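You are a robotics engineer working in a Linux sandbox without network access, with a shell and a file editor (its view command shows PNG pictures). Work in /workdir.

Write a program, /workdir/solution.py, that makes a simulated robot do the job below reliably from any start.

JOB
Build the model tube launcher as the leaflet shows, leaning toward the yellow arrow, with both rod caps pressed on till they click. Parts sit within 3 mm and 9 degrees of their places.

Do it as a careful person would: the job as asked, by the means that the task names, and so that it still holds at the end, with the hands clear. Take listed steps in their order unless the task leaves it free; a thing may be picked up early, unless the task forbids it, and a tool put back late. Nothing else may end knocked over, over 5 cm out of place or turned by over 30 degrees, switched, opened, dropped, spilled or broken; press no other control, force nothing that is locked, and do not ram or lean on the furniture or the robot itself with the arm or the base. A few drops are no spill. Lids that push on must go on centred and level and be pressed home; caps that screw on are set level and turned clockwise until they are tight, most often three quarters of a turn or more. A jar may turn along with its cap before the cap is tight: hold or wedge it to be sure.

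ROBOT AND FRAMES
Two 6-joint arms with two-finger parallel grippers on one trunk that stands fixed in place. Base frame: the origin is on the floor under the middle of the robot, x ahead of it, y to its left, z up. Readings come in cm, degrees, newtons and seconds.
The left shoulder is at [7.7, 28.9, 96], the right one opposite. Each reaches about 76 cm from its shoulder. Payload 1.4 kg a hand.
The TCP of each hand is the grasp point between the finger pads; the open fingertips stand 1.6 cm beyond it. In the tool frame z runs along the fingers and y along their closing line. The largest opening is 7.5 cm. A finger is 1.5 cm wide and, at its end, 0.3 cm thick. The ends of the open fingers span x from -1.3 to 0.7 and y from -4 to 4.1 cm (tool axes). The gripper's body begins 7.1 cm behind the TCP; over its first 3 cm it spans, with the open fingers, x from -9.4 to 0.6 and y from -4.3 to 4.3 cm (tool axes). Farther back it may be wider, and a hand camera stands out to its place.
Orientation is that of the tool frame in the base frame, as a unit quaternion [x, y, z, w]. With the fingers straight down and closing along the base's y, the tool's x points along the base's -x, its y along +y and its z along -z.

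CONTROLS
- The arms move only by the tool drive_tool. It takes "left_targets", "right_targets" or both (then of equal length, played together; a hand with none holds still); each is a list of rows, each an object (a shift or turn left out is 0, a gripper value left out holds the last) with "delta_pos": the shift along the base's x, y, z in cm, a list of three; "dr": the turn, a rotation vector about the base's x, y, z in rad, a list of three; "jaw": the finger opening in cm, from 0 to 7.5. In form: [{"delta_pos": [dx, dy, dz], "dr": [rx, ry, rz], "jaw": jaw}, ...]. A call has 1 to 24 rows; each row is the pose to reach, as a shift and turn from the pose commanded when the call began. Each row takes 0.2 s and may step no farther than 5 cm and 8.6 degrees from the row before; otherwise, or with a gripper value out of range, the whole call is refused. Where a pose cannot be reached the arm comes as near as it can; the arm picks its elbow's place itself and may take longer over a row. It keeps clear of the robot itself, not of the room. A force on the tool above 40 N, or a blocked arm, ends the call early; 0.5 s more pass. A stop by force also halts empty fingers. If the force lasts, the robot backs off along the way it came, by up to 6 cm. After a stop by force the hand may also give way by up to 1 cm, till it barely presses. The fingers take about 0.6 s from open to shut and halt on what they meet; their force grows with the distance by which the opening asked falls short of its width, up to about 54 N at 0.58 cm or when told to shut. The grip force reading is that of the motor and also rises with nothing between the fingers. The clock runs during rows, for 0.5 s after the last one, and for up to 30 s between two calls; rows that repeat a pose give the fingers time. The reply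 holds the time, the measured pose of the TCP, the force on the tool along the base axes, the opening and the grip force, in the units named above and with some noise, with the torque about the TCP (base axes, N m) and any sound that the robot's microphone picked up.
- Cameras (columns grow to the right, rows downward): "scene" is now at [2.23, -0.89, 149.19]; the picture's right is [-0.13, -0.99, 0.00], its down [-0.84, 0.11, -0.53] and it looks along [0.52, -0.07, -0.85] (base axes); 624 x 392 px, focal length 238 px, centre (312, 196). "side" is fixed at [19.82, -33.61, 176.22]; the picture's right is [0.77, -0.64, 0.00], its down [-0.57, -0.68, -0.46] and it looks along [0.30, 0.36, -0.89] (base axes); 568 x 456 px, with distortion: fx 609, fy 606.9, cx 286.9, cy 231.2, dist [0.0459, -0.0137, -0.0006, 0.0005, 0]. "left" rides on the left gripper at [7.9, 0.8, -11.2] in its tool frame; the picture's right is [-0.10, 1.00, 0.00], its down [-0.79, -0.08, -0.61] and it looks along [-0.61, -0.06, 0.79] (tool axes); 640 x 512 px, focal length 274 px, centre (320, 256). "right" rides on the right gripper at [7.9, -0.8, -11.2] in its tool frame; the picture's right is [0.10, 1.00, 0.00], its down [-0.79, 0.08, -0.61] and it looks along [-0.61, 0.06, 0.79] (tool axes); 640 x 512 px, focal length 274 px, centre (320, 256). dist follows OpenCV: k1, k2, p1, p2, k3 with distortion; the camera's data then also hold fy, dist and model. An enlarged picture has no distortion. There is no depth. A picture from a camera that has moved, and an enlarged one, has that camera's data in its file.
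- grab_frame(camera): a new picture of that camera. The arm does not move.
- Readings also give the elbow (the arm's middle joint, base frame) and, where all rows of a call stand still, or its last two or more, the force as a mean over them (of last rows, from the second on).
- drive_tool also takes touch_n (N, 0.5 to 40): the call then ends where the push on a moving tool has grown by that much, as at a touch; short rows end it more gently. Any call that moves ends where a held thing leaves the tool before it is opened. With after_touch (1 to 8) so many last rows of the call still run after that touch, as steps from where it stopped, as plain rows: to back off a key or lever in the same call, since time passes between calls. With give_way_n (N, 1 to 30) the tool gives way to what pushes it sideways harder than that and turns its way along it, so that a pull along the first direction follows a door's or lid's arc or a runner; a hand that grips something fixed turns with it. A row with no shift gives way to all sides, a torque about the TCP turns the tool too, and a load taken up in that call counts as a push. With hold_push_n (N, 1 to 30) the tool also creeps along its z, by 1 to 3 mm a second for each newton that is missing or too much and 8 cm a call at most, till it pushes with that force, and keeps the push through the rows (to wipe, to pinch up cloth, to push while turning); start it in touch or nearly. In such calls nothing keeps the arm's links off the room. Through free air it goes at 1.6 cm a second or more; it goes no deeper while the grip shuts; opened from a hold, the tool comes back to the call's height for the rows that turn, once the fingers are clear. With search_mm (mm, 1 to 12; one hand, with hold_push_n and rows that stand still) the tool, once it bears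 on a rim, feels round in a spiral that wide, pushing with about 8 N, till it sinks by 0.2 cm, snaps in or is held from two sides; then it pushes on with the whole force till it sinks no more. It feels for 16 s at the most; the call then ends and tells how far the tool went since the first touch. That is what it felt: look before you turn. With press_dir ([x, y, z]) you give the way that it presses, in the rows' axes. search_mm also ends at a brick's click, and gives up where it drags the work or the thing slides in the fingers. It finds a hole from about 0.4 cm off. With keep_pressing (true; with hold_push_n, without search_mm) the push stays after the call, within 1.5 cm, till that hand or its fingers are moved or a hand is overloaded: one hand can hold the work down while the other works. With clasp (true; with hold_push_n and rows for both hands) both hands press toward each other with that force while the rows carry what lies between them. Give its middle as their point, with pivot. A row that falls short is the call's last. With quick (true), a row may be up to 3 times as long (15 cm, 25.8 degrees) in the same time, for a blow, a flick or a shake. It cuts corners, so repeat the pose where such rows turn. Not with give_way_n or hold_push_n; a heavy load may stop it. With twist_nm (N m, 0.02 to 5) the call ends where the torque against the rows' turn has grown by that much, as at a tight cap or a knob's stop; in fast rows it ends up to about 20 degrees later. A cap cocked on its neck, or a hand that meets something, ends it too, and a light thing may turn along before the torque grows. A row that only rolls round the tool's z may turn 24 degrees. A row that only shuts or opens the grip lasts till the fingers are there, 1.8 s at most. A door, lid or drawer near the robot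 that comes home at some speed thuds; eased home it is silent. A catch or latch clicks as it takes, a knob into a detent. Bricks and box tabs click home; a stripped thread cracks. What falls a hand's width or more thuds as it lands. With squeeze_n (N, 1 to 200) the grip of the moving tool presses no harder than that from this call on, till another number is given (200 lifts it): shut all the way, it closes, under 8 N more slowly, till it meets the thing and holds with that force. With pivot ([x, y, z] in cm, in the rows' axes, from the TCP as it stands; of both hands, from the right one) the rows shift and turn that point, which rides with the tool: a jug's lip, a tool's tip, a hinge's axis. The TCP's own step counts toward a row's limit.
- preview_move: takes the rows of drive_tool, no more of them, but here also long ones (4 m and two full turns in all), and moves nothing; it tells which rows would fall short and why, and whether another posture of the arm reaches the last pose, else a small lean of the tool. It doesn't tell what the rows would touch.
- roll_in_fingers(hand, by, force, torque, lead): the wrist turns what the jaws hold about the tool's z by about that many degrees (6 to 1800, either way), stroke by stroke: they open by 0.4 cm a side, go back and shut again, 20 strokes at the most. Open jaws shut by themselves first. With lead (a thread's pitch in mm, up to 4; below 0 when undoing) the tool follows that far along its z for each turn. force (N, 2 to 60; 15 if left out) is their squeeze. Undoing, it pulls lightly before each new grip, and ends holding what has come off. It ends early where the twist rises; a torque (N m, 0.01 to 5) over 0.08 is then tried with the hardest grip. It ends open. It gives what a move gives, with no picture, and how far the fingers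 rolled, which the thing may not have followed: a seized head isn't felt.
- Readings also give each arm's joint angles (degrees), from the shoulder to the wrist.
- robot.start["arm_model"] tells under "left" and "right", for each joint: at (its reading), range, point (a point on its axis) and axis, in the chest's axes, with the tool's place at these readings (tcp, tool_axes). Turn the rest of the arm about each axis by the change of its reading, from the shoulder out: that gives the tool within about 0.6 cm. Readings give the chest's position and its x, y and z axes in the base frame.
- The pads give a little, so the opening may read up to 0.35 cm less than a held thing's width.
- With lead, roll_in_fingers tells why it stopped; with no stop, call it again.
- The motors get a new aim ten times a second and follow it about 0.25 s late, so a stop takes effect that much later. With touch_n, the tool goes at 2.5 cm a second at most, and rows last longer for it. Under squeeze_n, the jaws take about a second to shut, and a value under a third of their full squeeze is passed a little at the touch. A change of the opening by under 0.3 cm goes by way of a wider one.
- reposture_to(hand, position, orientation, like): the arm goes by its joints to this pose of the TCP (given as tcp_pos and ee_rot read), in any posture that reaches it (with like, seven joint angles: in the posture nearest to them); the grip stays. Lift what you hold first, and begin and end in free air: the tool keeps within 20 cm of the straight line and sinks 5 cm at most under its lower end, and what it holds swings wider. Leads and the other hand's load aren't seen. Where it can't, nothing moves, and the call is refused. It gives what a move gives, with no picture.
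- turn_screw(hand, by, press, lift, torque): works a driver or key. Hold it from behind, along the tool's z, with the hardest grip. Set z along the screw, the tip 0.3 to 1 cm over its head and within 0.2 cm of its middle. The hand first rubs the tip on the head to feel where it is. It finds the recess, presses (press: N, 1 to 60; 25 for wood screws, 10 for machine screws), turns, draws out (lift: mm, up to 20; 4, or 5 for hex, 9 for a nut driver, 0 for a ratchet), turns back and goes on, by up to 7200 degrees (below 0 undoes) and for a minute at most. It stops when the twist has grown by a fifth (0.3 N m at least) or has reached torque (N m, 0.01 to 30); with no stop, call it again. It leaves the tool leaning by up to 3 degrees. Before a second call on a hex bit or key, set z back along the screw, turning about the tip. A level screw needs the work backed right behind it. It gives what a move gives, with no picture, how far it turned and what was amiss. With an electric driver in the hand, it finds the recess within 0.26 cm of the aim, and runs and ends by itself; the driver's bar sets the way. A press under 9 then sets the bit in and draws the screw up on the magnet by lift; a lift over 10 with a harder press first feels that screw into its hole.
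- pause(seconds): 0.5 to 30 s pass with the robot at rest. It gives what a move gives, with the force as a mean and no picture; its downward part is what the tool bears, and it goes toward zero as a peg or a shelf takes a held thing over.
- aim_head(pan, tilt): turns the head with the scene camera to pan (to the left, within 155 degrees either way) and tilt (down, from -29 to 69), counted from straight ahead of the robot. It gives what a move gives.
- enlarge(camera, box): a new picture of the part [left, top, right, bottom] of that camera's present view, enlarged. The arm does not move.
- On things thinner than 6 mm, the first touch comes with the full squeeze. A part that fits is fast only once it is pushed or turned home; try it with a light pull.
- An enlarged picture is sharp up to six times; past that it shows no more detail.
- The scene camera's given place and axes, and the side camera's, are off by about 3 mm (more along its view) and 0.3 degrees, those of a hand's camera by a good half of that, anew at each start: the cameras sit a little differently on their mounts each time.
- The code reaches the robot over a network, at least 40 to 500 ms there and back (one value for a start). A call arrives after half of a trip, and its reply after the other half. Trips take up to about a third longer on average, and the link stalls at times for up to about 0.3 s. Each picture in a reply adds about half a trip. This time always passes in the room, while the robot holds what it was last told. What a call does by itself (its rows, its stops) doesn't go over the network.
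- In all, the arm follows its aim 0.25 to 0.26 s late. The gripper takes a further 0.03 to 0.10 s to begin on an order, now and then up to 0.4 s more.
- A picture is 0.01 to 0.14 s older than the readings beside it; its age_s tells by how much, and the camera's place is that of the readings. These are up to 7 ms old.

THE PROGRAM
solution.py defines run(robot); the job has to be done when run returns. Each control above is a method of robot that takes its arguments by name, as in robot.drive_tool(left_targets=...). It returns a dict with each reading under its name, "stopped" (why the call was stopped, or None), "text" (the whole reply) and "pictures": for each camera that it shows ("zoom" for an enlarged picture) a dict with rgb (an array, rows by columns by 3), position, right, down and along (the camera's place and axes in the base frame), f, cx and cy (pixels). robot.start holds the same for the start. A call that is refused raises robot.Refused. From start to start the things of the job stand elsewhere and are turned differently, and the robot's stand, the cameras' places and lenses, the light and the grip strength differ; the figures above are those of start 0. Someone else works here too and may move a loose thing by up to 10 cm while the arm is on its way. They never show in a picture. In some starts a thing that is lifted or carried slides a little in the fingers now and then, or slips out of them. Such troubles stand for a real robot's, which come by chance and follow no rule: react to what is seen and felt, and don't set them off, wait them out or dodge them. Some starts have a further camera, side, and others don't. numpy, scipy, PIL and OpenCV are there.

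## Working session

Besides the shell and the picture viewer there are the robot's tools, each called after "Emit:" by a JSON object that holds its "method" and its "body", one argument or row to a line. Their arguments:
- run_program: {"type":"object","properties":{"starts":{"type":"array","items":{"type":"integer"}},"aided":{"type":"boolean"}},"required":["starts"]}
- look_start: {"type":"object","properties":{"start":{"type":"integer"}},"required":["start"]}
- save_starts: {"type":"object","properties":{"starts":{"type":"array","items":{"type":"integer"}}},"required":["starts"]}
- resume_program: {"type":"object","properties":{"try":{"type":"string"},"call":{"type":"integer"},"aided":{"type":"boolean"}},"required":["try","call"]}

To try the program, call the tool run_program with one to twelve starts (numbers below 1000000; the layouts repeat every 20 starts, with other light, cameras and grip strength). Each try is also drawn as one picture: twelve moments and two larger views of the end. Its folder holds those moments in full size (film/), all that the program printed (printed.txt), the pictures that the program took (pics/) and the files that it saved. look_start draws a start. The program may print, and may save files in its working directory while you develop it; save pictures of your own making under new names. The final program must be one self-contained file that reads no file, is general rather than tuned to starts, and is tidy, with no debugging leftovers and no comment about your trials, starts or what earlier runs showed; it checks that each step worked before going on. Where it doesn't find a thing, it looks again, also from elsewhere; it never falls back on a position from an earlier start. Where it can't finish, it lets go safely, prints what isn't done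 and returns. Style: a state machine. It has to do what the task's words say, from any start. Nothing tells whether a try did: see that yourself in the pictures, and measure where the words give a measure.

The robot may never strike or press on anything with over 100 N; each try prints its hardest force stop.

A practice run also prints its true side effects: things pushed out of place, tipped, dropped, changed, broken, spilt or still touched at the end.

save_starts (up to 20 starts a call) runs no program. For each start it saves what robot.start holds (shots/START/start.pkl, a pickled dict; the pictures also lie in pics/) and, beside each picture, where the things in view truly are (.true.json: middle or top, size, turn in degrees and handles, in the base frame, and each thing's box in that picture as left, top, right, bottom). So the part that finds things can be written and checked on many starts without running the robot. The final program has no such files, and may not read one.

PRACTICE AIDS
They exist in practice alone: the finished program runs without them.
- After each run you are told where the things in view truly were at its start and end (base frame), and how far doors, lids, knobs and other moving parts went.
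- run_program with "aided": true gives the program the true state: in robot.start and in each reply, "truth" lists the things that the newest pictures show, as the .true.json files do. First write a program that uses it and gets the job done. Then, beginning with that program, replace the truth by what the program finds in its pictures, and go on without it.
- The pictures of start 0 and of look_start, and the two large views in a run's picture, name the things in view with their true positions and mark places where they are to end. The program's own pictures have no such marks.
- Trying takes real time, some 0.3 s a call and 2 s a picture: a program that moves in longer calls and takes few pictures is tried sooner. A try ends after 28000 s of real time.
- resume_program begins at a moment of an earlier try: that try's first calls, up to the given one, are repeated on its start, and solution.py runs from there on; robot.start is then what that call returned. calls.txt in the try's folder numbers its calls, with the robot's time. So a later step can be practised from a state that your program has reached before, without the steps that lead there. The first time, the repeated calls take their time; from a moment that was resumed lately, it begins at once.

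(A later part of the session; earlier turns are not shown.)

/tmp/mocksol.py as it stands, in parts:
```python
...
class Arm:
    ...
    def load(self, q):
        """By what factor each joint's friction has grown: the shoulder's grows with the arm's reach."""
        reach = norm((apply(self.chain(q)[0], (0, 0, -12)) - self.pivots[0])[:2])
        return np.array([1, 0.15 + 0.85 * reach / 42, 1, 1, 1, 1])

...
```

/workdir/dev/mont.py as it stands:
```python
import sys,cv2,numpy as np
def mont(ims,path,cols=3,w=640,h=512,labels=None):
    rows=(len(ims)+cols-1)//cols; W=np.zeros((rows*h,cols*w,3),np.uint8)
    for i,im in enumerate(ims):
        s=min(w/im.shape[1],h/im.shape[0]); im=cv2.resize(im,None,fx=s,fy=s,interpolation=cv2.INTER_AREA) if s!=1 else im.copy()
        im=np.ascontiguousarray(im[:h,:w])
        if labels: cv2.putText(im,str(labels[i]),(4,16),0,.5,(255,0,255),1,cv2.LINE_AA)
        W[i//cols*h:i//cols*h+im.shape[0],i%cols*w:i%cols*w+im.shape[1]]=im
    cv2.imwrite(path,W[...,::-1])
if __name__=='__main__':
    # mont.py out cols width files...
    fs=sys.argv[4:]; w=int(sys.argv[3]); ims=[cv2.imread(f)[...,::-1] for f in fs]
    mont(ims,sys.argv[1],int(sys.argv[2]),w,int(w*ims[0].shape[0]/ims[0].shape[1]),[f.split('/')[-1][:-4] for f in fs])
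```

```bash
cd /workdir; cat runs/034_start55/log.txt | cut -c1-200; echo; head -90 runs/034_start56/log.txt | cut -c1-220
```

```text
#0 find_mount 
#6 calibrate 
  #16 calibrate  (0.88/489 -5.8 12.1 2.9 r 1.7 2.7 0.8) (0.90/500 -1.4 -6.1 4.8 r -2.4 0.1 5.0) 
#16 survey 
   loose {'cradle': [[60.5, 21.9, 74.6, 0]], 'rod cap': [[44.1, -21.0, 74.5, 0], [44.0, -26.5, 74.5, 0]], 'guide plate': [[43.3, 22.0, 74.4, 0]], 'spacer': [[44.1, -10.0, 74.4, 0], [44.1, -15.5, 74.4,
#18 choose cradle t=50 
  #21 see -17.0 1.8 -53.9 r -0.5 -0.2 -0.5  (0.96/354 5.6 -1.7 -2.0 r 0.1 0.3 -0.2)
  #23 see 0.9 1.5 -0.3 r -0.6 0.3 0.2  (0.32/99 0.1 -0.6 -0.2 r -0.2 -0.3 0.2) (W0.49/141 17.6 -2.8 -8.6 r -1.1 -1.0 4.0)
Trouble: the cradle is not where it was
#23 recover cradle t=71 open 6.99
#23 survey 
   loose {'cradle': [], 'rod cap': [[44.0, -21.0, 74.5, 0], [44.0, -26.5, 74.5, 0]], 'guide plate': [[43.3, 22.0, 74.4, 0]], 'spacer': [[44.1, -10.0, 74.4, 0], [44.1, -15.5, 74.4, 0]], 'breech plate':
#27 choose cradle t=81 
#27 look_around 
  #29 rough [ 63.60  22.10  77.30] [ 0.11 -0.02  0.99]
  #31 CLOSE 
  #36 rough 
Trouble: the right arm has no straight way to its goal
#36 recover cradle t=115 open 7.50
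#36 survey 
   loose {'cradle': [], 'rod cap': [[44.0, -26.5, 74.5, 0], [44.1, -21.0, 74.5, 0]], 'guide plate': [[43.3, 22.0, 74.4, 0]], 'spacer': [[44.1, -10.0, 74.4, 0], [44.1, -15.5, 74.4, 0]], 'breech plate':
#40 choose cradle t=125 
#40 look_around 
  #42 rough 
  #45 rough 
Trouble: the right arm has no straight way to its goal
#45 recover cradle t=144 open 7.50
#45 survey 
   loose {'cradle': [], 'rod cap': [[44.0, -26.5, 74.5, 0], [44.1, -21.0, 74.5, 0]], 'guide plate': [[43.3, 22.0, 74.4, 0]], 'spacer': [[44.1, -10.0, 74.4, 0], [44.1, -15.5, 74.4, 0]], 'breech plate':
#49 choose cradle t=153 
#49 look_around 
  #51 rough [ 63.80  22.20  77.10] [ 0.11 -0.02  0.99]
  #53 CLOSE 
  #58 rough 
Trouble: the right arm has no straight way to its goal
#58 recover cradle t=187 open 7.50
#58 survey 
   loose {'cradle': [], 'rod cap': [[44.0, -26.5, 74.5, 0], [44.1, -21.0, 74.5, 0]], 'guide plate': [[43.3, 22.0, 74.4, 0]], 'spacer': [[44.1, -10.0, 74.4, 0], [44.1, -15.5, 74.4, 0]], 'breech plate':
#62 choose cradle t=197 
#62 look_around 
  #64 rough [ 64.00  22.30  76.80] [ 0.10 -0.03  0.99]
  #66 CLOSE 
  #71 rough 
Trouble: the right arm has no straight way to its goal
#71 recover cradle t=233 open 7.50
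#71 survey 
   loose {'cradle': [], 'rod cap': [[44.0, -26.5, 74.5, 0], [44.1, -21.0, 74.5, 0]], 'guide plate': [[43.3, 22.0, 74.4, 0]], 'spacer': [[44.1, -10.0, 74.4, 0], [44.1, -15.5, 74.4, 0]], 'breech plate':
#75 choose cradle t=243 
#75 look_around 
  #77 rough 
  #80 rough 
Trouble: the right arm has no straight way to its goal
#80 recover cradle t=262 open 7.50
#80 survey 
   loose {'cradle': [], 'rod cap': [[44.1, -21.0, 74.5, 0], [44.0, -26.5, 74.5, 0]], 'guide plate': [[43.3, 22.0, 74.4, 0]], 'spacer': [[44.1, -10.0, 74.4, 0], [44.1, -15.5, 74.4, 0]], 'breech plate':
#84 choose cradle t=272 
#84 look_around 
  #86 rough [ 64.10  22.20  76.70] [ 0.11 -0.09  0.99]
  #88 CLOSE 
  #93 rough 
Trouble: the right arm has no straight way to its goal
#93 recover cradle t=312 open 7.50
#93 survey 
   loose {'cradle': [], 'rod cap': [[44.0, -21.0, 74.5, 0], [44.0, -26.5, 74.5, 0]], 'guide plate': [[43.3, 22.0, 74.4, 0]], 'spacer': [[44.1, -10.0, 74.4, 0], [44.1, -15.5, 74.4, 0]], 'breech plate':
#97 choose cradle t=322 
#97 look_around 
  #99 rough [ 63.20  22.10  77.90] [ 0.12 -0.02  0.99]; [ 41.90 -35.50  77.50] [-0.01 -0.00  1.00]
  #101 CLOSE 
  #105 CLOSE 
  #107 rough 
Trouble: the right arm has no straight way to its goal
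#107 give_up 
Not done: cradle, breech plate, spacer, spacer, guide plate, rod cap, rod cap, red tube, blue tube, red tube, blue tube, red tube, blue tube
left offset [-3.25 -0.12 -0.78] [-1.33 -0.04 -0.48] eye [  7.77   0.87 -11.00] fr [ 0.02 -0.03 -0.21 -0.22 -0.01 -0.00] [ 0.40  1.64  0.99  1.32  1.01  0.77]
right offset [-0.47 -0.29  5.51] [-0.08 -0.44 -0.70] eye [  8.01  -0.69 -11.32] fr [ 0.00 -0.35 -0.22 -0.21 -0.05 -0.00] [ 0.35  1.80  0.99  1.31  1.02  0.80]

#0 find_mount 
#6 calibrate 
  #16 calibrate  (0.93/516 4.0 -12.3 3.5 r -1.4 -1.1 2.6) (0.93/516 2.5 2.6 2.3 r 0.3 -1.0 1.6) 
#16 survey 
   loose {'cradle': [[60.8, 22.1, 74.7, 0]], 'rod cap': [[44.3, -20.8, 74.7, 0], [44.3, -26.2, 74.7, 0]], 'guide plate': [[43.5, 22.2, 74.6, 0]], 'spacer': [[44.4, -9.8, 74.6, 0], [44.4, -15.3, 74.6, 0]], 'breech plate':
#18 choose cradle t=48 
  #21 see -17.3 -2.1 -47.5 r 0.4 0.2 -0.9  (0.97/356 0.7 0.9 -1.9 r 0.1 0.1 -0.1)
  #23 see -3.3 -0.1 -7.5 r -0.1 0.1 -0.1  (0.98/312 -0.4 1.1 -0.1 r 0 0 0.3)
#26 carry open 5.02
  #27 STOPPED stopped in row 12 (left hand): the held thing left the tool; the commanded pose is now the measured one
Trouble: the left arm stopped: stopped in row 12 (left hand): the held thing left the tool; the commanded pose is now the measured one
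#27 recover cradle t=77 open 0.00
#28 revisit 
  #31 check  (0.97/127 0.1 0.8 0.1 r -0.1 -0.1 0.2) (0.26/92 2.9 -0.1 -0.9 r 0.5 2.4 2.8) (W0.25/92 0.1 -1.5 3.1 r -0.6 -0.9 0.2) 
Trouble: the cradle is not in its place
#31 recover cradle t=86 open 6.40
#31 survey 
   loose {'cradle': [[61.3, 22.1, 74.8, 3]], 'rod cap': [[44.3, -20.8, 74.7, 0], [44.3, -26.2, 74.7, 0]], 'guide plate': [[43.5, 22.2, 74.6, 0]], 'spacer': [[44.4, -9.8, 74.6, 0], [44.4, -15.3, 74.6, 0]], 'breech plate':
#35 choose cradle t=95 
  #38 see -9.8 -6.2 -17.7 r 1.7 1.5 -0.1  (0.99/328 0.8 0.9 -2.5 r 0.1 0.1 -0.1)
  #40 see -2.7 1.5 2.9 r 1.0 1.6 -1.4  (0.96/293 -7.6 1.8 -1.4 r 0.0 -0.1 -1.6)
#45 carry open 5.05
  #48 obs -6.9 3.6 15.1 r 0.7 4.5 -2.6  (0.94/265 -0.7 3.9 0.1 r -0.6 3.2 -1.5) (0.95/140 -0.6 -1.5 -0.5 r -0.1 0.1 -0.1)
  #50 obs -6.1 2.1 14.4 r 1.1 0.4 -0.2  (0.96/271 0 0 0.0 r 0.0 0 0.0) (0.93/146 0.6 -0.2 -0.7 r 0.1 -0.1 -0.1)
  #52 obs -3.3 -0.2 14.1 r 0.7 0.4 -0.2  (0.96/271 0 0 0 r 0.0 0 0.0) (0.92/154 0.3 0.1 -1.0 r 0 0.1 0.0)
  #54 obs -2.7 -0.7 14.1 r 0.4 0.1 -0.3  (0.97/274 0 0 0 r 0 0.0 0) (0.92/152 0.1 -0.4 1.2 r -0.1 -0.1 0.0)
  #56 obs -2.1 -1.2 14.0 r 0.2 -0.3 -0.3  (0.97/274 0.1 0 0.1 r 0.0 -0.2 0.1) (0.94/152 -0.1 0 -1.4 r 0.1 0.1 0.0)
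  #58 obs 0.3 -0.2 0.3 r 0.0 0.2 -0.2  (0.96/269 0 -0.1 0.4 r -0.5 -0.2 -0.1) (0.93/174 -0.8 0.2 1.4 r 0 0.0 -0.1)
  #61 check  (0.91/162 0 0.3 1.8 r -0.1 -0.1 0.1) (0.96/285 0.3 -0.2 0.2 r 0.0 0.1 -0.2) 
#61 choose breech plate t=153 
  #64 see -6.5 5.7 -5.3 r 1.7 1.2 2.0  (0.98/320 -9.6 3.5 -2.7 r 0.0 0.1 2.0)
  #66 see -3.7 5.4 1.9 r -0.6 0.3 1.6  (0.97/316 -0.2 0 -1.1 r 0.0 0.1 0.2)
Trouble: the fingers do not get round the breech plate
#70 recover breech plate t=173 open 7.49
#70 survey 
   loose {'rod cap': [[44.3, -20.8, 74.7, 0], [44.3, -26.2, 74.7, 0]], 'guide plate': [[43.5, 22.2, 74.6, 0]], 'spacer': [[44.4, -9.8, 74.6, 0], [44.4, -15.3, 74.6, 0]], 'breech plate': [[51.1, 22.2, 74.7, 2]], 'red tube
#74 choose breech plate t=181 
  #77 see -5.5 -4.6 -10.8 r 1.3 0.3 0.0  (0.98/318 0.6 1.6 -2.3 r 0.1 0.1 0.0)
  #79 see -2.2 -3.6 1.5 r 1.3 0.3 0.4  (0.94/306 0.6 1.6 -0.9 r 0.0 0.0 0.3)
#84 carry open 5.54
  #87 obs -14.7 1.8 69.4 r 0.6 1.3 -0.7  (0.97/293 0.1 2.4 1.8 r 0.1 0 0.1) (0.97/142 0.9 1.4 -0.4 r 0.2 -0.1 0.4)
  #89 obs -15.4 -0.1 62.0 r -0.2 0 -0.7  (0.95/286 0 0 0 r 0.0 0 0) (0.99/142 1.4 -0.6 -0.7 r 0.5 1.2 0.4)
  #91 obs -14.9 -0.4 62.0 r -0.2 0.1 -0.8  (0.98/294 0 0 0.0 r 0 0.0 0.0) (0.97/140 -0.3 0.3 0 r 1.0 1.3 0)
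  #93 obs -14.5 -0.7 62.2 r -0.2 0.8 -0.9  (0.95/287 0 0 0 r 0.0 0 0.0) (0.97/142 -0.3 0.4 1.0 r 0.6 0.5 0.0)
  #95 obs -14.2 -0.9 61.9 r -0.2 -0.4 -0.9  (0.98/295 0 0 0.0 r 0.0 0 0.0) (0.98/141 0.8 1.3 0.4 r 0.8 1.4 0.3)
  #97 obs -13.8 -1.1 62.3 r -0.2 0.6 -1.0  (0.98/295 0 0 0.0 r 0 0 0) (0.99/144 -1.0 -0.9 1.0 r 0.8 0.8 -0.2)
  #99 obs -13.4 -1.3 62.2 r -0.2 0.4 -1.0  (0.97/292 0 0 0.0 r 0.0 0 0.0) (0.99/146 0.4 0.6 0.3 r 0.8 1.0 0.1)
  #101 obs -12.9 -1.4 62.2 r -0.2 0.4 -1.1  (0.96/290 0 0 0 r 0.0 0 0) (1.00/146 0.1 0.8 1.3 r 1.0 0.8 0.2)
  #103 obs -12.6 -1.6 61.9 r -0.2 -0.1 -1.1  (0.96/291 0 0 0.0 r 0.0 0 0.0) (1.00/147 0 0.1 0.0 r 0.7 1.1 0)
  #105 obs -12.3 -1.8 61.6 r -0.2 0.0 -1.0  (0.97/291 0 0 0.0 r 0.0 -0.1 0) (0.97/143 -0.8 0.1 1.3 r 0.4 0.7 0.4)
  #107 obs -12.1 -1.9 61.6 r -0.2 0.1 -0.9  (0.98/294 0 0 0.0 r 0 0.0 0) (0.97/143 -0.3 -0.8 -0.2 r 0.5 0.5 -0.4)
Trouble: the breech plate does not go in
#107 recover breech plate t=250 open 5.54
#108 carry open 5.54
  #110 obs -5.7 -4.5 64.1 r 1.4 4.6 -0.4  (0.98/295 0 0 0 r 0 0.0 0.0) (0.99/158 0.6 1.3 1.0 r -0.3 -3.2 -0.3)
  #112 obs -5.6 -4.6 61.6 r -0.2 -1.9 -0.3  (0.98/295 0 0 0.0 r 0.0 0.0 0.0) (0.97/151 0.7 0.7 -1.2 r -0.4 1.8 0.2)
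  #114 obs -5.3 -4.7 61.9 r -0.2 -0.2 -0.3  (0.97/291 0 0 0 r 0.0 0.0 0) (0.99/157 -1.1 -2.2 -0.9 r -0.1 0.0 -0.6)
  #116 obs -5.2 -4.7 62.0 r -0.2 0.4 -0.4  (0.96/289 0 0 0 r 0.0 0 0) (0.99/158 -0.4 -0.2 0.3 r 0.1 -0.3 -0.3)
  #118 obs -5.1 -4.8 62.1 r -0.2 -0.3 -0.4  (0.97/293 0 0 0.0 r 0 0 0.0) (0.98/157 1.8 2.0 -0.7 r 0.4 0.1 0.3)
  #120 obs -5.0 -4.9 62.2 r -0.2 0.5 -0.5  (0.97/293 0 0 0 r 0.0 0.1 0) (0.97/155 -0.5 -0.2 0.5 r 0 -0.5 -0.1)
  #122 obs -4.8 -5.1 61.9 r -0.2 -0.6 -0.6  (0.97/294 0 0 0.0 r 0.0 -0.1 0.0) (0.98/157 0.9 0.5 -0.5 r 0.2 0.3 0.3)
  #124 obs -4.7 -5.1 62.2 r -0.2 0.6 -0.7  (0.97/293 0 0 0 r 0.0 0.1 0) (0.99/160 -1.4 -1.5 0.6 r -0.2 -0.5 -0.2)
  #126 obs -4.4 -5.3 61.7 r -0.2 -0.7 -0.7  (0.97/294 0 0 0 r 0 0 0.0) (0.99/159 1.0 1.6 -1.1 r 0.1 0.4 0.3)
  #128 obs -4.4 -5.3 62.2 r -0.2 0.2 -0.7  (0.96/290 0 0 0.0 r 0.0 0.0 0) (0.99/160 -0.8 -1.0 0.6 r -0.2 -0.4 0.2)
  #130 obs -4.2 -5.5 61.8 r -0.2 -0.6 -0.8  (0.97/293 0 0 0 r 0.0 0 0.0) (0.98/157 0.9 0.8 -1.2 r 0.4 0.0 0.2)
Trouble: the breech plate does not go in
#130 recover breech plate t=286 open 5.54
#135 survey 
   loose {'rod cap': [[44.4, -20.8, 74.7, 0], [44.4, -26.2, 74.7, 0]], 'guide plate': [[43.5, 22.2, 74.6, 0]], 'spacer': [[44.4, -15.3, 74.6, 0], [44.4, -9.8, 74.6, 0]], 'breech plate': [[50.7, 22.2, 74.7, 2]], 'red tube
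#139 choose breech plate t=308 
  #142 see -6.1 -3.2 -14.5 r 0.8 0.5 0.1  (0.97/315 0.8 1.4 -2.5 r 0.0 0.1 0)
  #143 STOPPED stopped in row 7 (left hand): the force on the tool passed its limit at 40 N (the readings are from after the stop); the commanded pose is now the measured one
Trouble: the left arm stopped: stopped in row 7 (left hand): the force on the tool passed its limit at 40 N (the readings are from after the stop); the commanded pose is now the measured one
#143 recover breech plate t=324 open 7.49
#143 survey 
   loose {'rod cap': [[44.4, -20.8, 74.7, 0], [44.4, -26.2, 74.7, 0]], 'guide plate': [[43.5, 22.2, 74.6, 0]], 'spacer': [[44.4, -15.3, 74.6, 0], [44.4, -9.8, 74.6, 0]], 'breech plate': [[50.7, 22.3, 74.7, 2]], 'red tube
#147 choose breech plate t=333 
  #150 see -12.4 0.4 -37.0 r 0.0 -0.9 -0.3  (0.98/318 0.8 1.1 -2.4 r 0.2 0.0 -0.1)
  #152 see -4.3 3.0 -13.4 r -0.3 -0.4 0.4  (0.97/316 -0.2 0.6 -0.3 r 0.1 0.1 0.2)
#156 carry open 5.51
  #159 obs 16.1 -10 81.8 r 7.5 7.4 -1.6  (0.98/300 0.1 -0.8 -3.3 r 0.9 -0.2 0.0) (0.44/89 -5.0 -1.2 -8.2 r -0.7 1.6 -0.6) (W0.93/181 -2.8 -3.5 -3.1 r 0.0 -0.1 -0.6)
  #162 obs -4.4 -2.0 62.3 r -0.4 0.8 -1.4  (0.97/297 0 0 0 r 0.0 0.0 0) (0.99/149 2.2 1.2 1.3 r -0.8 -0.2 1.1)
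  #164 obs -2.9 -1.3 62.0 r -0.2 -0.8 -0.2  (0.94/286 0 0 0.0 r 0.0 0.0 0) (0.96/143 0.5 0.4 -0.3 r 0.0 1.1 -0.1)
  #166 obs 1.9 0.9 65.6 r -0.6 1.1 1.6  (0.97/296 0 0 0 r 0.0 0 0.0) (0.99/146 -0.9 -0.4 0 r 0.6 -0.8 -1.2)
  #168 obs -0.9 3.2 62.6 r 0.3 0.5 0.4  (0.99/302 0 0 0 r 0 0.0 0) (0.96/127 0 -0.6 0.4 r 0.1 -0.1 -0.1)
  #170 obs 3.8 -1.9 65.0 r -0.3 -0.4 -0.1  (0.96/293 0 0 0.0 r 0.0 0.0 0.0) (0.97/152 0 0.2 0.3 r 0 -0.1 0.0)
  #172 obs -3.2 1.3 62.8 r 0.4 0.3 -0.2  (0.98/300 0 0 0.0 r 0 0 0) (0.99/138 -0.1 0 -0.5 r 0.0 0.1 0.0)
  #174 obs 1.7 -3.3 66.4 r -0.6 -0.1 0.0  (0.97/297 0 0 0 r 0.0 0 0.0) (0.98/160 0.3 0.2 -0.4 r -0.1 0.1 0.0)
  #176 obs -1.3 -1.3 64.4 r -0.3 0.3 -0.1  (0.96/294 0 0 0 r 0 0.0 0) (0.98/152 0 0.5 0.2 r 0.1 -0.1 0.0)
  #178 obs -0.1 0.8 57.0 r -0.1 -0.3 0.2  (0.96/292 0 0 0.0 r 0 0 0.0) (0.97/128 0 0.3 -0.2 r 0.0 0.0 -0.3)
```

```bash
cd /workdir; cat > dev/t_ord.py <<'E'
import pickle, sys, numpy as np
np.set_printoptions(precision=2, suppress=True, linewidth=200, sign=' ', floatmode='fixed')
L = pickle.load(open(f'runs/{sys.argv[1]}/log.pkl','rb'))
a, b = int(sys.argv[2]), int(sys.argv[3])
for e in L:
    if a <= e['call'] <= b:
        s = e['side']
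        print(e['call'], s[0], e['state'][:9].ljust(9), e['rows'], 'q', e['motor'].round(0).astype(int), 'ord-mot', e['order'] - e['motor'], 'c', e['fr'][:,0], 'tcp', np.array(e['r'][s+'_tcp_pos']))
E
python3 dev/t_ord.py 034_start56 18 100; python3 -c "
import pickle
for c,t in pickle.load(open('/workdir/runs/034_start56/events.pkl','rb')): print(c,t[:1200])"
```

```text
19 l approach  15 q [  4  38  68  63  72 -70] ord-mot [ 0.16  1.73 -1.88  1.54 -1.13 -1.53] c [-0.00 -0.35 -0.20 -0.20 -0.00 -0.00] tcp [ 52.19  25.81  91.27]
20 l approach  15 q [  7  67  38  68  71 -79] ord-mot [ 0.28  3.50 -5.02  2.74 -0.42  0.06] c [-0.00 -0.35 -0.20 -0.20 -0.00 -0.00] tcp [ 59.47  22.30  81.98]
22 l approach  11 q [  7  69  43  60  71 -80] ord-mot [-0.17  2.61 -1.16 -0.08 -0.31 -0.51] c [-0.00 -0.35 -0.20 -0.20 -0.00 -0.00] tcp [ 59.98  22.44  77.76]
24 l approach  5 q [  6  70  43  59  71 -80] ord-mot [-0.35  1.58 -1.30 -1.43 -1.14 -0.91] c [-0.01 -0.46 -0.21 -0.20 -0.01  0.01] tcp [ 60.07  22.67  76.87]
25 l close cra 3 q [  6  70  42  59  71 -80] ord-mot [-0.09 -0.34 -0.02 -0.42  0.01 -0.09] c [-0.01 -0.47 -0.21 -0.19 -0.01  0.01] tcp [ 60.08  22.58  77.07]
26 l close cra 9 q [  6  68  39  65  71 -80] ord-mot [ 0.07 -2.49 -1.63  0.92 -0.05  0.10] c [-0.01 -0.47 -0.21 -0.19 -0.01  0.01] tcp [ 59.86  22.69  79.94]
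27 l carry cra 19 q [  7  59  47  62  73 -77] ord-mot [-0.01 -0.47 -0.21 -0.19 -0.01  0.01] c [-0.01 -0.47 -0.21 -0.19 -0.01  0.01] tcp [ 59.33  22.81  84.21]
28 l recover c 3 q [  7  59  46  63  73 -77] ord-mot [ 0.02 -0.53  0.97 -1.09 -0.01  0.01] c [-0.01 -0.47 -0.21 -0.19 -0.01  0.01] tcp [ 59.46  22.82  84.69]
29 l revisit c 14 q [ 27  49  51  71  72 -59] ord-mot [ 0.15  0.30 -0.85  0.34 -0.14  1.54] c [-0.01 -0.47 -0.21 -0.19 -0.01  0.01] tcp [ 48.81   6.22  90.96]
30 l revisit c 13 q [ 31  52  54  65  72 -56] ord-mot [ 0.09 -0.16  1.77 -2.90  0.92  0.76] c [-0.01 -0.47 -0.21 -0.19 -0.01  0.01] tcp [ 47.77   3.14  86.96]
32 l survey cr 16 q [  4   3 101  63  76 -37] ord-mot [ 0.96 -2.09 -2.29  0.81  3.11  2.41] c [-0.01 -0.47 -0.21 -0.21 -0.01  0.01] tcp [ 36.10  26.32  97.92]
33 l survey cr 15 q [-39  -2 106  64  79 -35] ord-mot [ 1.34  0.26 -4.04  0.70  3.04  2.27] c [-0.01 -0.47 -0.21 -0.21 -0.01  0.01] tcp [ 28.11  47.00  97.97]
36 l approach  15 q [  4  39  75  56  74 -66] ord-mot [-0.54 -0.13 -7.12  6.78 -2.35 -1.30] c [ 0.00 -0.47 -0.20 -0.20 -0.00  0.01] tcp [ 51.73  25.87  87.62]
37 l approach  15 q [  8  71  36  65  73 -76] ord-mot [-0.43  0.26 -6.02  5.36 -1.49  0.54] c [ 0.00 -0.47 -0.20 -0.20 -0.00  0.01] tcp [ 59.81  21.87  78.90]
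39 l approach  13 q [  7  72  39  61  73 -77] ord-mot [-0.93  0.51  0.26 -1.31 -1.46 -0.19] c [ 0.00 -0.47 -0.20 -0.20 -0.00  0.01] tcp [ 59.96  22.03  76.64]
41 l approach  10 q [  7  68  46  56  72 -78] ord-mot [-1.13 -2.67  0.89 -1.04 -2.08 -1.42] c [ 0.00 -0.47 -0.20 -0.20 -0.00  0.01] tcp [ 59.96  22.12  76.89]
42 l approach  4 q [  7  68  47  56  72 -79] ord-mot [-1.05 -2.10 -0.16  2.19 -1.65 -0.68] c [-0.03 -0.50 -0.16 -0.17 -0.01 -0.01] tcp [ 59.89  22.10  76.94]
43 l approach  4 q [  7  69  45  57  71 -78] ord-mot [-1.05  0.88 -0.05  0.60 -1.55  0.82] c [-0.03 -0.50 -0.16 -0.17 -0.01 -0.01] tcp [ 59.87  22.08  76.71]
44 l close cra 3 q [  7  69  45  58  72 -78] ord-mot [-0.36 -0.58  0.03 -1.29 -0.05 -0.13] c [-0.03 -0.50 -0.16 -0.17 -0.01 -0.01] tcp [ 59.40  21.83  76.67]
45 l close cra 8 q [  8  69  44  60  72 -78] ord-mot [-0.20 -4.00 -4.46  4.36 -0.29  0.05] c [-0.03 -0.50 -0.16 -0.17 -0.01 -0.01] tcp [ 58.82  21.83  77.08]
46 l carry cra 13 q [ 22  48  61  63  73 -66] ord-mot [-0.70 -3.11 -5.07  3.41  0.38  1.97] c [-0.03 -0.50 -0.16 -0.17 -0.01 -0.01] tcp [ 50.36  10.70  86.62]
47 l carry cra 13 q [ 32  53  61  56  73 -56] ord-mot [-0.73 -0.90 -0.37  0.05 -0.22  0.78] c [-0.03 -0.50 -0.16 -0.17 -0.01 -0.01] tcp [ 47.56   3.00  82.80]
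49 l insert cr 22 q [ 33  49  69  48  77 -53] ord-mot [-0.13 -2.12 -0.03 -1.66  0.23  0.81] c [-0.03 -0.43 -0.17 -0.15 -0.03 -0.01] tcp [ 47.58   2.78  82.83]
51 l insert cr 7 q [ 32  50  67  49  76 -53] ord-mot [-0.71  1.39 -0.05 -3.44 -1.43  0.08] c [-0.05 -0.43 -0.18 -0.17 -0.05 -0.01] tcp [ 47.96   2.73  82.59]
53 l insert cr 5 q [ 32  50  68  48  76 -53] ord-mot [-0.80 -2.23 -0.88 -0.98 -1.41 -0.80] c [-0.05 -0.43 -0.18 -0.17 -0.05 -0.01] tcp [ 48.03   2.62  82.83]
55 l insert cr 6 q [ 32  50  68  47  76 -53] ord-mot [-0.76  1.82  0.94 -2.09 -1.35 -0.01] c [-0.05 -0.43 -0.18 -0.17 -0.05 -0.01] tcp [ 48.05   2.59  82.53]
57 l insert cr 6 q [ 32  52  68  47  76 -53] ord-mot [-0.52 -0.28 -1.93  2.97 -1.36  0.09] c [-0.05 -0.43 -0.18 -0.17 -0.05 -0.01] tcp [ 48.26   2.72  81.27]
59 l release c 3 q [ 32  54  67  46  76 -53] ord-mot [-0.30 -2.44 -0.05  0.88 -0.13 -0.03] c [-0.05 -0.43 -0.18 -0.17 -0.05 -0.01] tcp [ 48.13   2.56  79.69]
60 l release c 10 q [ 33  53  65  51  76 -53] ord-mot [-0.32 -5.00 -3.51  4.30 -0.06 -0.03] c [-0.05 -0.43 -0.18 -0.17 -0.05 -0.01] tcp [ 47.62   2.61  81.08]
62 l approach  16 q [ 14  44  63  69  76 -73] ord-mot [-0.46  1.12 -8.36  6.73  0.05 -0.63] c [-0.05 -0.43 -0.18 -0.17 -0.05 -0.01] tcp [ 50.26  19.08  88.83]
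63 l approach  15 q [ 10  52  75  50  77 -77] ord-mot [-0.90 -1.81 -0.21  1.40 -1.06 -0.30] c [-0.05 -0.43 -0.18 -0.17 -0.05 -0.01] tcp [ 51.23  22.05  77.30]
65 l approach  10 q [ 10  51  80  44  76 -76] ord-mot [-0.84 -0.46  1.09  0.75 -0.62  0.81] c [-0.05 -0.41 -0.21 -0.15 -0.05 -0.02] tcp [ 51.18  22.13  76.43]
67 l approach  5 q [ 10  51  80  44  76 -76] ord-mot [-0.92 -2.44  1.72  1.59 -1.19  1.49] c [-0.04 -0.36 -0.17 -0.14 -0.01 -0.03] tcp [ 51.20  22.19  76.53]
68 l approach  5 q [ 10  51  81  44  76 -76] ord-mot [-0.91 -2.26  1.45  2.20 -1.25  1.28] c [-0.04 -0.34 -0.06 -0.11 -0.03 -0.01] tcp [ 51.19  22.21  76.54]
69 l approach  5 q [ 10  51  81  44  76 -76] ord-mot [-0.89 -2.24  1.42  2.24 -1.23  1.05] c [-0.04 -0.34 -0.06 -0.11 -0.03 -0.01] tcp [ 51.19  22.22  76.54]
70 l approach  9 q [ 10  50  81  47  76 -75] ord-mot [-0.82 -4.45 -2.87  4.36 -1.21  1.02] c [-0.04 -0.34 -0.06 -0.11 -0.03 -0.01] tcp [ 50.17  22.44  77.29]
71 l survey br 17 q [  0  16  88  66  78 -58] ord-mot [-0.21 -0.75 -5.66  2.51  0.77  2.11] c [-0.04 -0.34 -0.06 -0.11 -0.03 -0.01] tcp [ 42.45  30.19  96.92]
72 l survey br 17 q [-38  -2 109  62  81 -35] ord-mot [ 0.87 -1.53 -4.68  5.15  1.64  2.64] c [-0.04 -0.34 -0.06 -0.11 -0.03 -0.01] tcp [ 27.52  46.82  96.81]
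75 l approach  16 q [  8  36  75  66  76 -70] ord-mot [-0.12  0.59 -5.71  5.09 -1.12 -1.08] c [-0.04 -0.31 -0.03 -0.08  0.01 -0.02] tcp [ 48.15  23.73  90.09]
76 l approach  15 q [ 10  49  80  48  76 -75] ord-mot [-0.33 -1.44  0.33  0.60 -0.27  0.03] c [-0.04 -0.31 -0.03 -0.08  0.01 -0.02] tcp [ 50.05  22.05  77.83]
78 l approach  9 q [ 10  51  80  46  76 -76] ord-mot [-0.51 -0.67  1.56 -1.42 -0.03  0.18] c [-0.04 -0.31 -0.04 -0.07  0.02 -0.02] tcp [ 50.20  22.22  76.46]
80 l approach  5 q [ 10  50  81  45  76 -75] ord-mot [-0.99 -2.20  1.65 -2.41 -1.06  0.53] c [-0.04 -0.31 -0.00 -0.08  0.02 -0.02] tcp [ 50.27  22.20  76.52]
81 l approach  4 q [ 10  50  81  45  76 -75] ord-mot [-0.98 -2.01  1.26 -2.09 -0.10 -0.89] c [-0.04 -0.35  0.07 -0.10  0.02 -0.02] tcp [ 50.27  22.26  76.54]
82 l approach  4 q [ 10  50  81  45  76 -75] ord-mot [-0.99 -1.99  0.05 -2.03 -0.05 -0.09] c [-0.04 -0.35  0.07 -0.10  0.02 -0.02] tcp [ 50.28  22.27  76.55]
83 l close bre 3 q [ 10  50  81  44  76 -75] ord-mot [-0.27 -0.54  0.13  0.56  0.05 -0.17] c [-0.04 -0.35  0.07 -0.10  0.02 -0.02] tcp [ 50.49  22.03  76.43]
84 l close bre 8 q [ 10  50  81  47  76 -75] ord-mot [-0.05 -4.66 -2.56  3.39 -0.01  0.01] c [-0.04 -0.35  0.07 -0.10  0.02 -0.02] tcp [ 49.65  22.19  76.84]
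85 l carry bre 15 q [ 21  31  83  56  79 -67] ord-mot [-0.07 -3.02 -2.65  0.62  1.17  1.77] c [-0.04 -0.35  0.07 -0.10  0.02 -0.02] tcp [ 46.50  15.46  89.97]
86 l carry bre 14 q [ 42  25  98  29  94 -50] ord-mot [-0.37 -1.06 -0.90  1.09  0.16 -0.25] c [-0.04 -0.35  0.07 -0.10  0.02 -0.02] tcp [ 43.24   2.93  89.20]
88 l insert br 9 q [ 41  27  97  27  94 -50] ord-mot [-1.26  0.75 -2.27 -1.40 -1.06 -1.59] c [-0.04 -0.33  0.04 -0.13 -0.02 -0.04] tcp [ 43.93   2.72  88.54]
90 l insert br 13 q [ 41  29  94  31  94 -51] ord-mot [-1.68  1.80 -1.91 -0.69 -1.30 -1.40] c [-0.05 -0.33  0.00 -0.10 -0.07 -0.05] tcp [ 44.14   2.59  88.66]
92 l insert br 11 q [ 41  30  91  34  93 -51] ord-mot [-1.30  1.18 -2.74  1.04 -0.94 -1.15] c [-0.05 -0.33  0.00 -0.10 -0.07 -0.05] tcp [ 44.25   2.50  88.83]
94 l insert br 10 q [ 41  31  89  36  94 -51] ord-mot [-1.63  1.87 -2.03 -0.23  0.77 -1.43] c [-0.05 -0.33  0.00 -0.10 -0.07 -0.05] tcp [ 44.56   2.43  88.93]
96 l insert br 13 q [ 41  33  85  40  93 -51] ord-mot [-1.44  0.96 -2.17  0.60 -0.94 -0.08] c [-0.05 -0.33  0.00 -0.10 -0.07 -0.05] tcp [ 44.66   2.22  89.12]
98 l insert br 10 q [ 41  34  82  42  94 -51] ord-mot [-1.53  1.61 -1.42 -0.83  1.16 -1.28] c [-0.05 -0.33  0.00 -0.10 -0.07 -0.05] tcp [ 44.92   2.15  89.20]
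100 l insert br 11 q [ 41  36  79  45  94 -51] ord-mot [-1.38  0.73 -1.75  0.34  1.14 -0.10] c [-0.05 -0.33  0.00 -0.10 -0.07 -0.05] tcp [ 45.08   1.96  89.38]
27 clock: 77.9
left_tcp_pos: [59.33, 22.81, 84.21]
left_ee_rot: [0.67, 0.72, -0.066, 0.169]
left_ft_force: [-6.5, 0.9, -0.8]
left_moment: [-0.02, -0.04, 0.04]
left_opening: 0.0
left_grasp_force: 34.5
left_joint angles: [6.7, 59.0, 0.0, 47.5, 62.0, 72.6, -77.3]
left_elbow: [30.4, 27.11, 109.61]
right_tcp_pos: [28.6, -48.13, 99.62]
right_ee_rot: [-0.012, 0.99, -0.016, 0.139]
right_ft_force: [0.2, 0.5, 0.4]
right_moment: [0.01, 0.02, -0.01]
right_opening: 7.49
right_grasp_force: 0.0
right_joint angles: [-38.2, -1.3, 0.0, 101.4, 66.2, 81.5, -38.6]
right_elbow: [7.07, -30.88, 122.39]
left joints allow a turn about the tool's z of: [40.0, -30.0]
chest position: [-0.01, -0.0, 96.0]
chest axes: [[1.0, 0.0, 0.0], [0.0, 1.0, 0.0], [0.0, 0.0, 1.0]]
head pan, tilt: [-0.1, 52.1]
stopped in row 12 (left hand): the held thing left the tool; the commanded pose is now the measured one
143 clock: 324.5
left_tcp_pos: [50.06, 22.28, 76.56]
left_ee_rot: [0.674, 0.728, -0.086, 0.091]
left_ft_force: [-1.3, 0.5, 3.5]
left_moment: [-0.03, -0.21, 0.01]
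left_opening: 7.49
left_grasp_force: 0.0
left_joint angles: [10.1, 49.7, 0.0, 82.3, 44.5, 76.0, -75.1]
left_elbow: [27.81, 26.1, 113.1]
right_tcp_pos: [28.59, -48.16, 99.61]
right_ee_rot: [-0.012, 0.99, -0.016, 0.139]
right_ft_force: [-0.1, -0.3, -0.7]
right_moment: [0.02, 0.02, -0.04]
right_opening: 7.49
right_grasp_force: 0.0
right_joint angles: [-38.3, -1.2, 0.0, 101.4, 66.2, 81.5, -38.7]
right_elbow: [7.07, -30.88, 122.39]
left joints allow a turn about the tool's z of: [40.0, -200.0]
chest position: [-0.02, -0.0, 96.0]
chest axes: [[1.0, 0.0, 0.0001], [0.0, 1.0, 0.0], [-0.0001, 0.0, 1.0]]
head pan, tilt: [-0.1, 52.1]
stops so far: 1, the hardest at 40 N
stopped in row 7 (left hand): the force on the tool passed its limit at 40 N (the readings are from after the stop); the commanded pose is now the measured one
```

```bash
cd /workdir; python3 dev/t_ord.py 034_start55 1 27; ls runs/034_start55 runs/034_start55/film | head -80; sed -n 18,28p runs/034_start55/calls.txt | cut -c1-250; grep -l reposture dev/*.py
```

```text
1 l find_moun 14 q [ -6  -6 107  69  89  -5] ord-mot [-0.89 -1.34  0.34 -1.21 -1.88 -2.03] c [ 0.00 -0.35 -0.20 -0.20  0.00  0.00] tcp [ 30.06  32.58  98.85]
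2 l find_moun 13 q [-37   0 102  66  82 -36] ord-mot [-0.46  0.86 -1.57 -1.29 -1.66 -0.89] c [ 0.00 -0.35 -0.20 -0.20  0.00  0.00] tcp [ 28.86  47.12  98.80]
3 r find_moun 21 q [-36   0 102  66  82 -35] ord-mot [-0.88  0.86 -1.76 -1.18 -2.00 -1.21] c [ 0.00 -0.35 -0.20 -0.20  0.00  0.00] tcp [ 28.90 -46.99  98.72]
7 l calibrate 16 q [  30   28   69   66  100   29] ord-mot [ 0.45  1.06 -1.44  1.38  1.11  0.93] c [-0.00 -0.35 -0.20 -0.20  0.00 -0.00] tcp [ 43.39   9.06  97.70]
8 l calibrate 15 q [  33   35   78   51  101   32] ord-mot [ 0.00  1.17  1.05 -1.98 -0.03 -0.24] c [-0.00 -0.35 -0.20 -0.20  0.00 -0.00] tcp [ 44.44   5.96  89.26]
10 l calibrate 16 q [ 11   5  95  63  93  12] ord-mot [-0.35 -1.06  0.14 -1.05 -1.55 -1.74] c [ 0.00 -0.35 -0.20 -0.20  0.00 -0.00] tcp [ 37.57  23.82  99.37]
11 l calibrate 16 q [-35   2  99  70  82 -33] ord-mot [-0.49  1.36 -2.19  1.94 -1.19 -0.83] c [ 0.00 -0.35 -0.20 -0.20  0.00 -0.00] tcp [ 29.10  46.19  99.18]
12 r calibrate 16 q [  34   28   70   67  101   32] ord-mot [ 0.38  1.85 -2.14  1.55  1.23  1.17] c [-0.00 -0.35 -0.20 -0.20  0.00 -0.00] tcp [41.41 -6.61 97.95]
13 r calibrate 16 q [  39   43   64   57  102   37] ord-mot [-0.05  2.47 -0.62 -0.71  0.17  0.02] c [-0.00 -0.35 -0.20 -0.20  0.00 -0.00] tcp [ 44.29   0.00  89.42]
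15 r calibrate 16 q [ 13   1  99  64  95  11] ord-mot [-0.18 -1.04  1.05 -2.46 -1.97 -1.96] c [-0.01 -0.35 -0.23 -0.22  0.00 -0.00] tcp [ 35.70 -23.81 100.09]
16 r calibrate 16 q [-36  -1 101  68  82 -41] ord-mot [-0.12  1.13 -1.31  1.01 -1.73 -0.51] c [-0.01 -0.35 -0.23 -0.22  0.00 -0.00] tcp [ 28.59 -47.21  99.74]
19 l approach  15 q [  3  40  66  64  73 -73] ord-mot [ 0.33  1.39 -1.71  2.06 -1.16 -1.42] c [ 0.00 -0.35 -0.20 -0.20 -0.00 -0.00] tcp [ 52.97  26.18  90.74]
20 l approach  14 q [  6  67  35  69  71 -82] ord-mot [ 0.43  2.72 -1.87  1.08  0.04  0.39] c [ 0.00 -0.35 -0.20 -0.20 -0.00 -0.00] tcp [ 59.92  22.61  82.41]
22 l approach  15 q [  6  73  37  62  72 -83] ord-mot [ 0.19  2.18 -1.99  1.65 -0.41  0.00] c [ 0.00 -0.35 -0.20 -0.20 -0.00 -0.00] tcp [ 60.78  22.70  76.85]
24 l survey cr 18 q [ -2  21  76  70  75 -64] ord-mot [ 0.45 -1.44  0.41 -1.63  1.14  2.19] c [ 0.00 -0.35 -0.20 -0.20 -0.00 -0.00] tcp [ 46.32  31.01  99.42]
25 l survey cr 18 q [-35   1  98  70  82 -33] ord-mot [-0.53 -1.12  0.80  1.38  0.73  0.65] c [ 0.00 -0.35 -0.20 -0.20 -0.00 -0.00] tcp [ 29.18  46.30  99.67]
runs/034_start55:
calls.txt
events.pkl
f009.jpg
f014.jpg
f021.jpg
f023.jpg
film
film.png
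fits.pkl
log.pkl
log.txt
pics
printed.txt
solution.py
state018.pkl
state027.pkl
state040.pkl
state049.pkl
state062.pkl
state075.pkl
state084.pkl
state097.pkl

runs/034_start55/film:
00_0s.png
01_14s.png
02_38s.png
03_72s.png
04_91s.png
05_112s.png
06_150s.png
07_188s.png
08_227s.png
09_269s.png
10_318s.png
11_381s.png
18 51.1 s enlarge
19 63.7 s drive_tool
20 67.3 s drive_tool
21 67.6 s enlarge
22 71.7 s drive_tool
23 71.9 s enlarge
24 77.3 s drive_tool
25 81.6 s drive_tool
26 81.9 s enlarge
27 82.3 s enlarge
28 90.9 s enlarge
```

```bash
cd /workdir; python3 dev/mont.py pics/m0.png 3 1500 runs/034_start55/f021.jpg runs/034_start55/f023.jpg $(ls runs/034_start55/pics/* | grep -E '/0(31|29)_' | grep png | head -2); ls runs/034_start55/pics | head -40
```

```text
000_left.json
000_left.png
000_right.json
000_right.png
000_scene.json
000_scene.png
000_side.json
000_side.png
007_scene.json
007_scene.png
008_zoom.json
008_zoom.png
012_zoom.json
012_zoom.png
019_zoom.json
019_zoom.png
023_zoom.json
023_zoom.png
024_zoom.json
024_zoom.png
028_zoom.json
028_zoom.png
031_zoom.json
031_zoom.png
035_zoom.json
035_zoom.png
036_zoom.json
036_zoom.png
038_zoom.json
038_zoom.png
040_zoom.json
040_zoom.png
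043_zoom.json
043_zoom.png
050_zoom.json
050_zoom.png
054_zoom.json
054_zoom.png
055_zoom.json
055_zoom.png
```

```bash
cd /workdir; R=runs/034_start55; python3 dev/mont.py pics/m0.png 2 1400 $R/f021.jpg $R/f023.jpg $R/pics/035_zoom.png $R/film/03_72s.png
```

```text
(no output)
```

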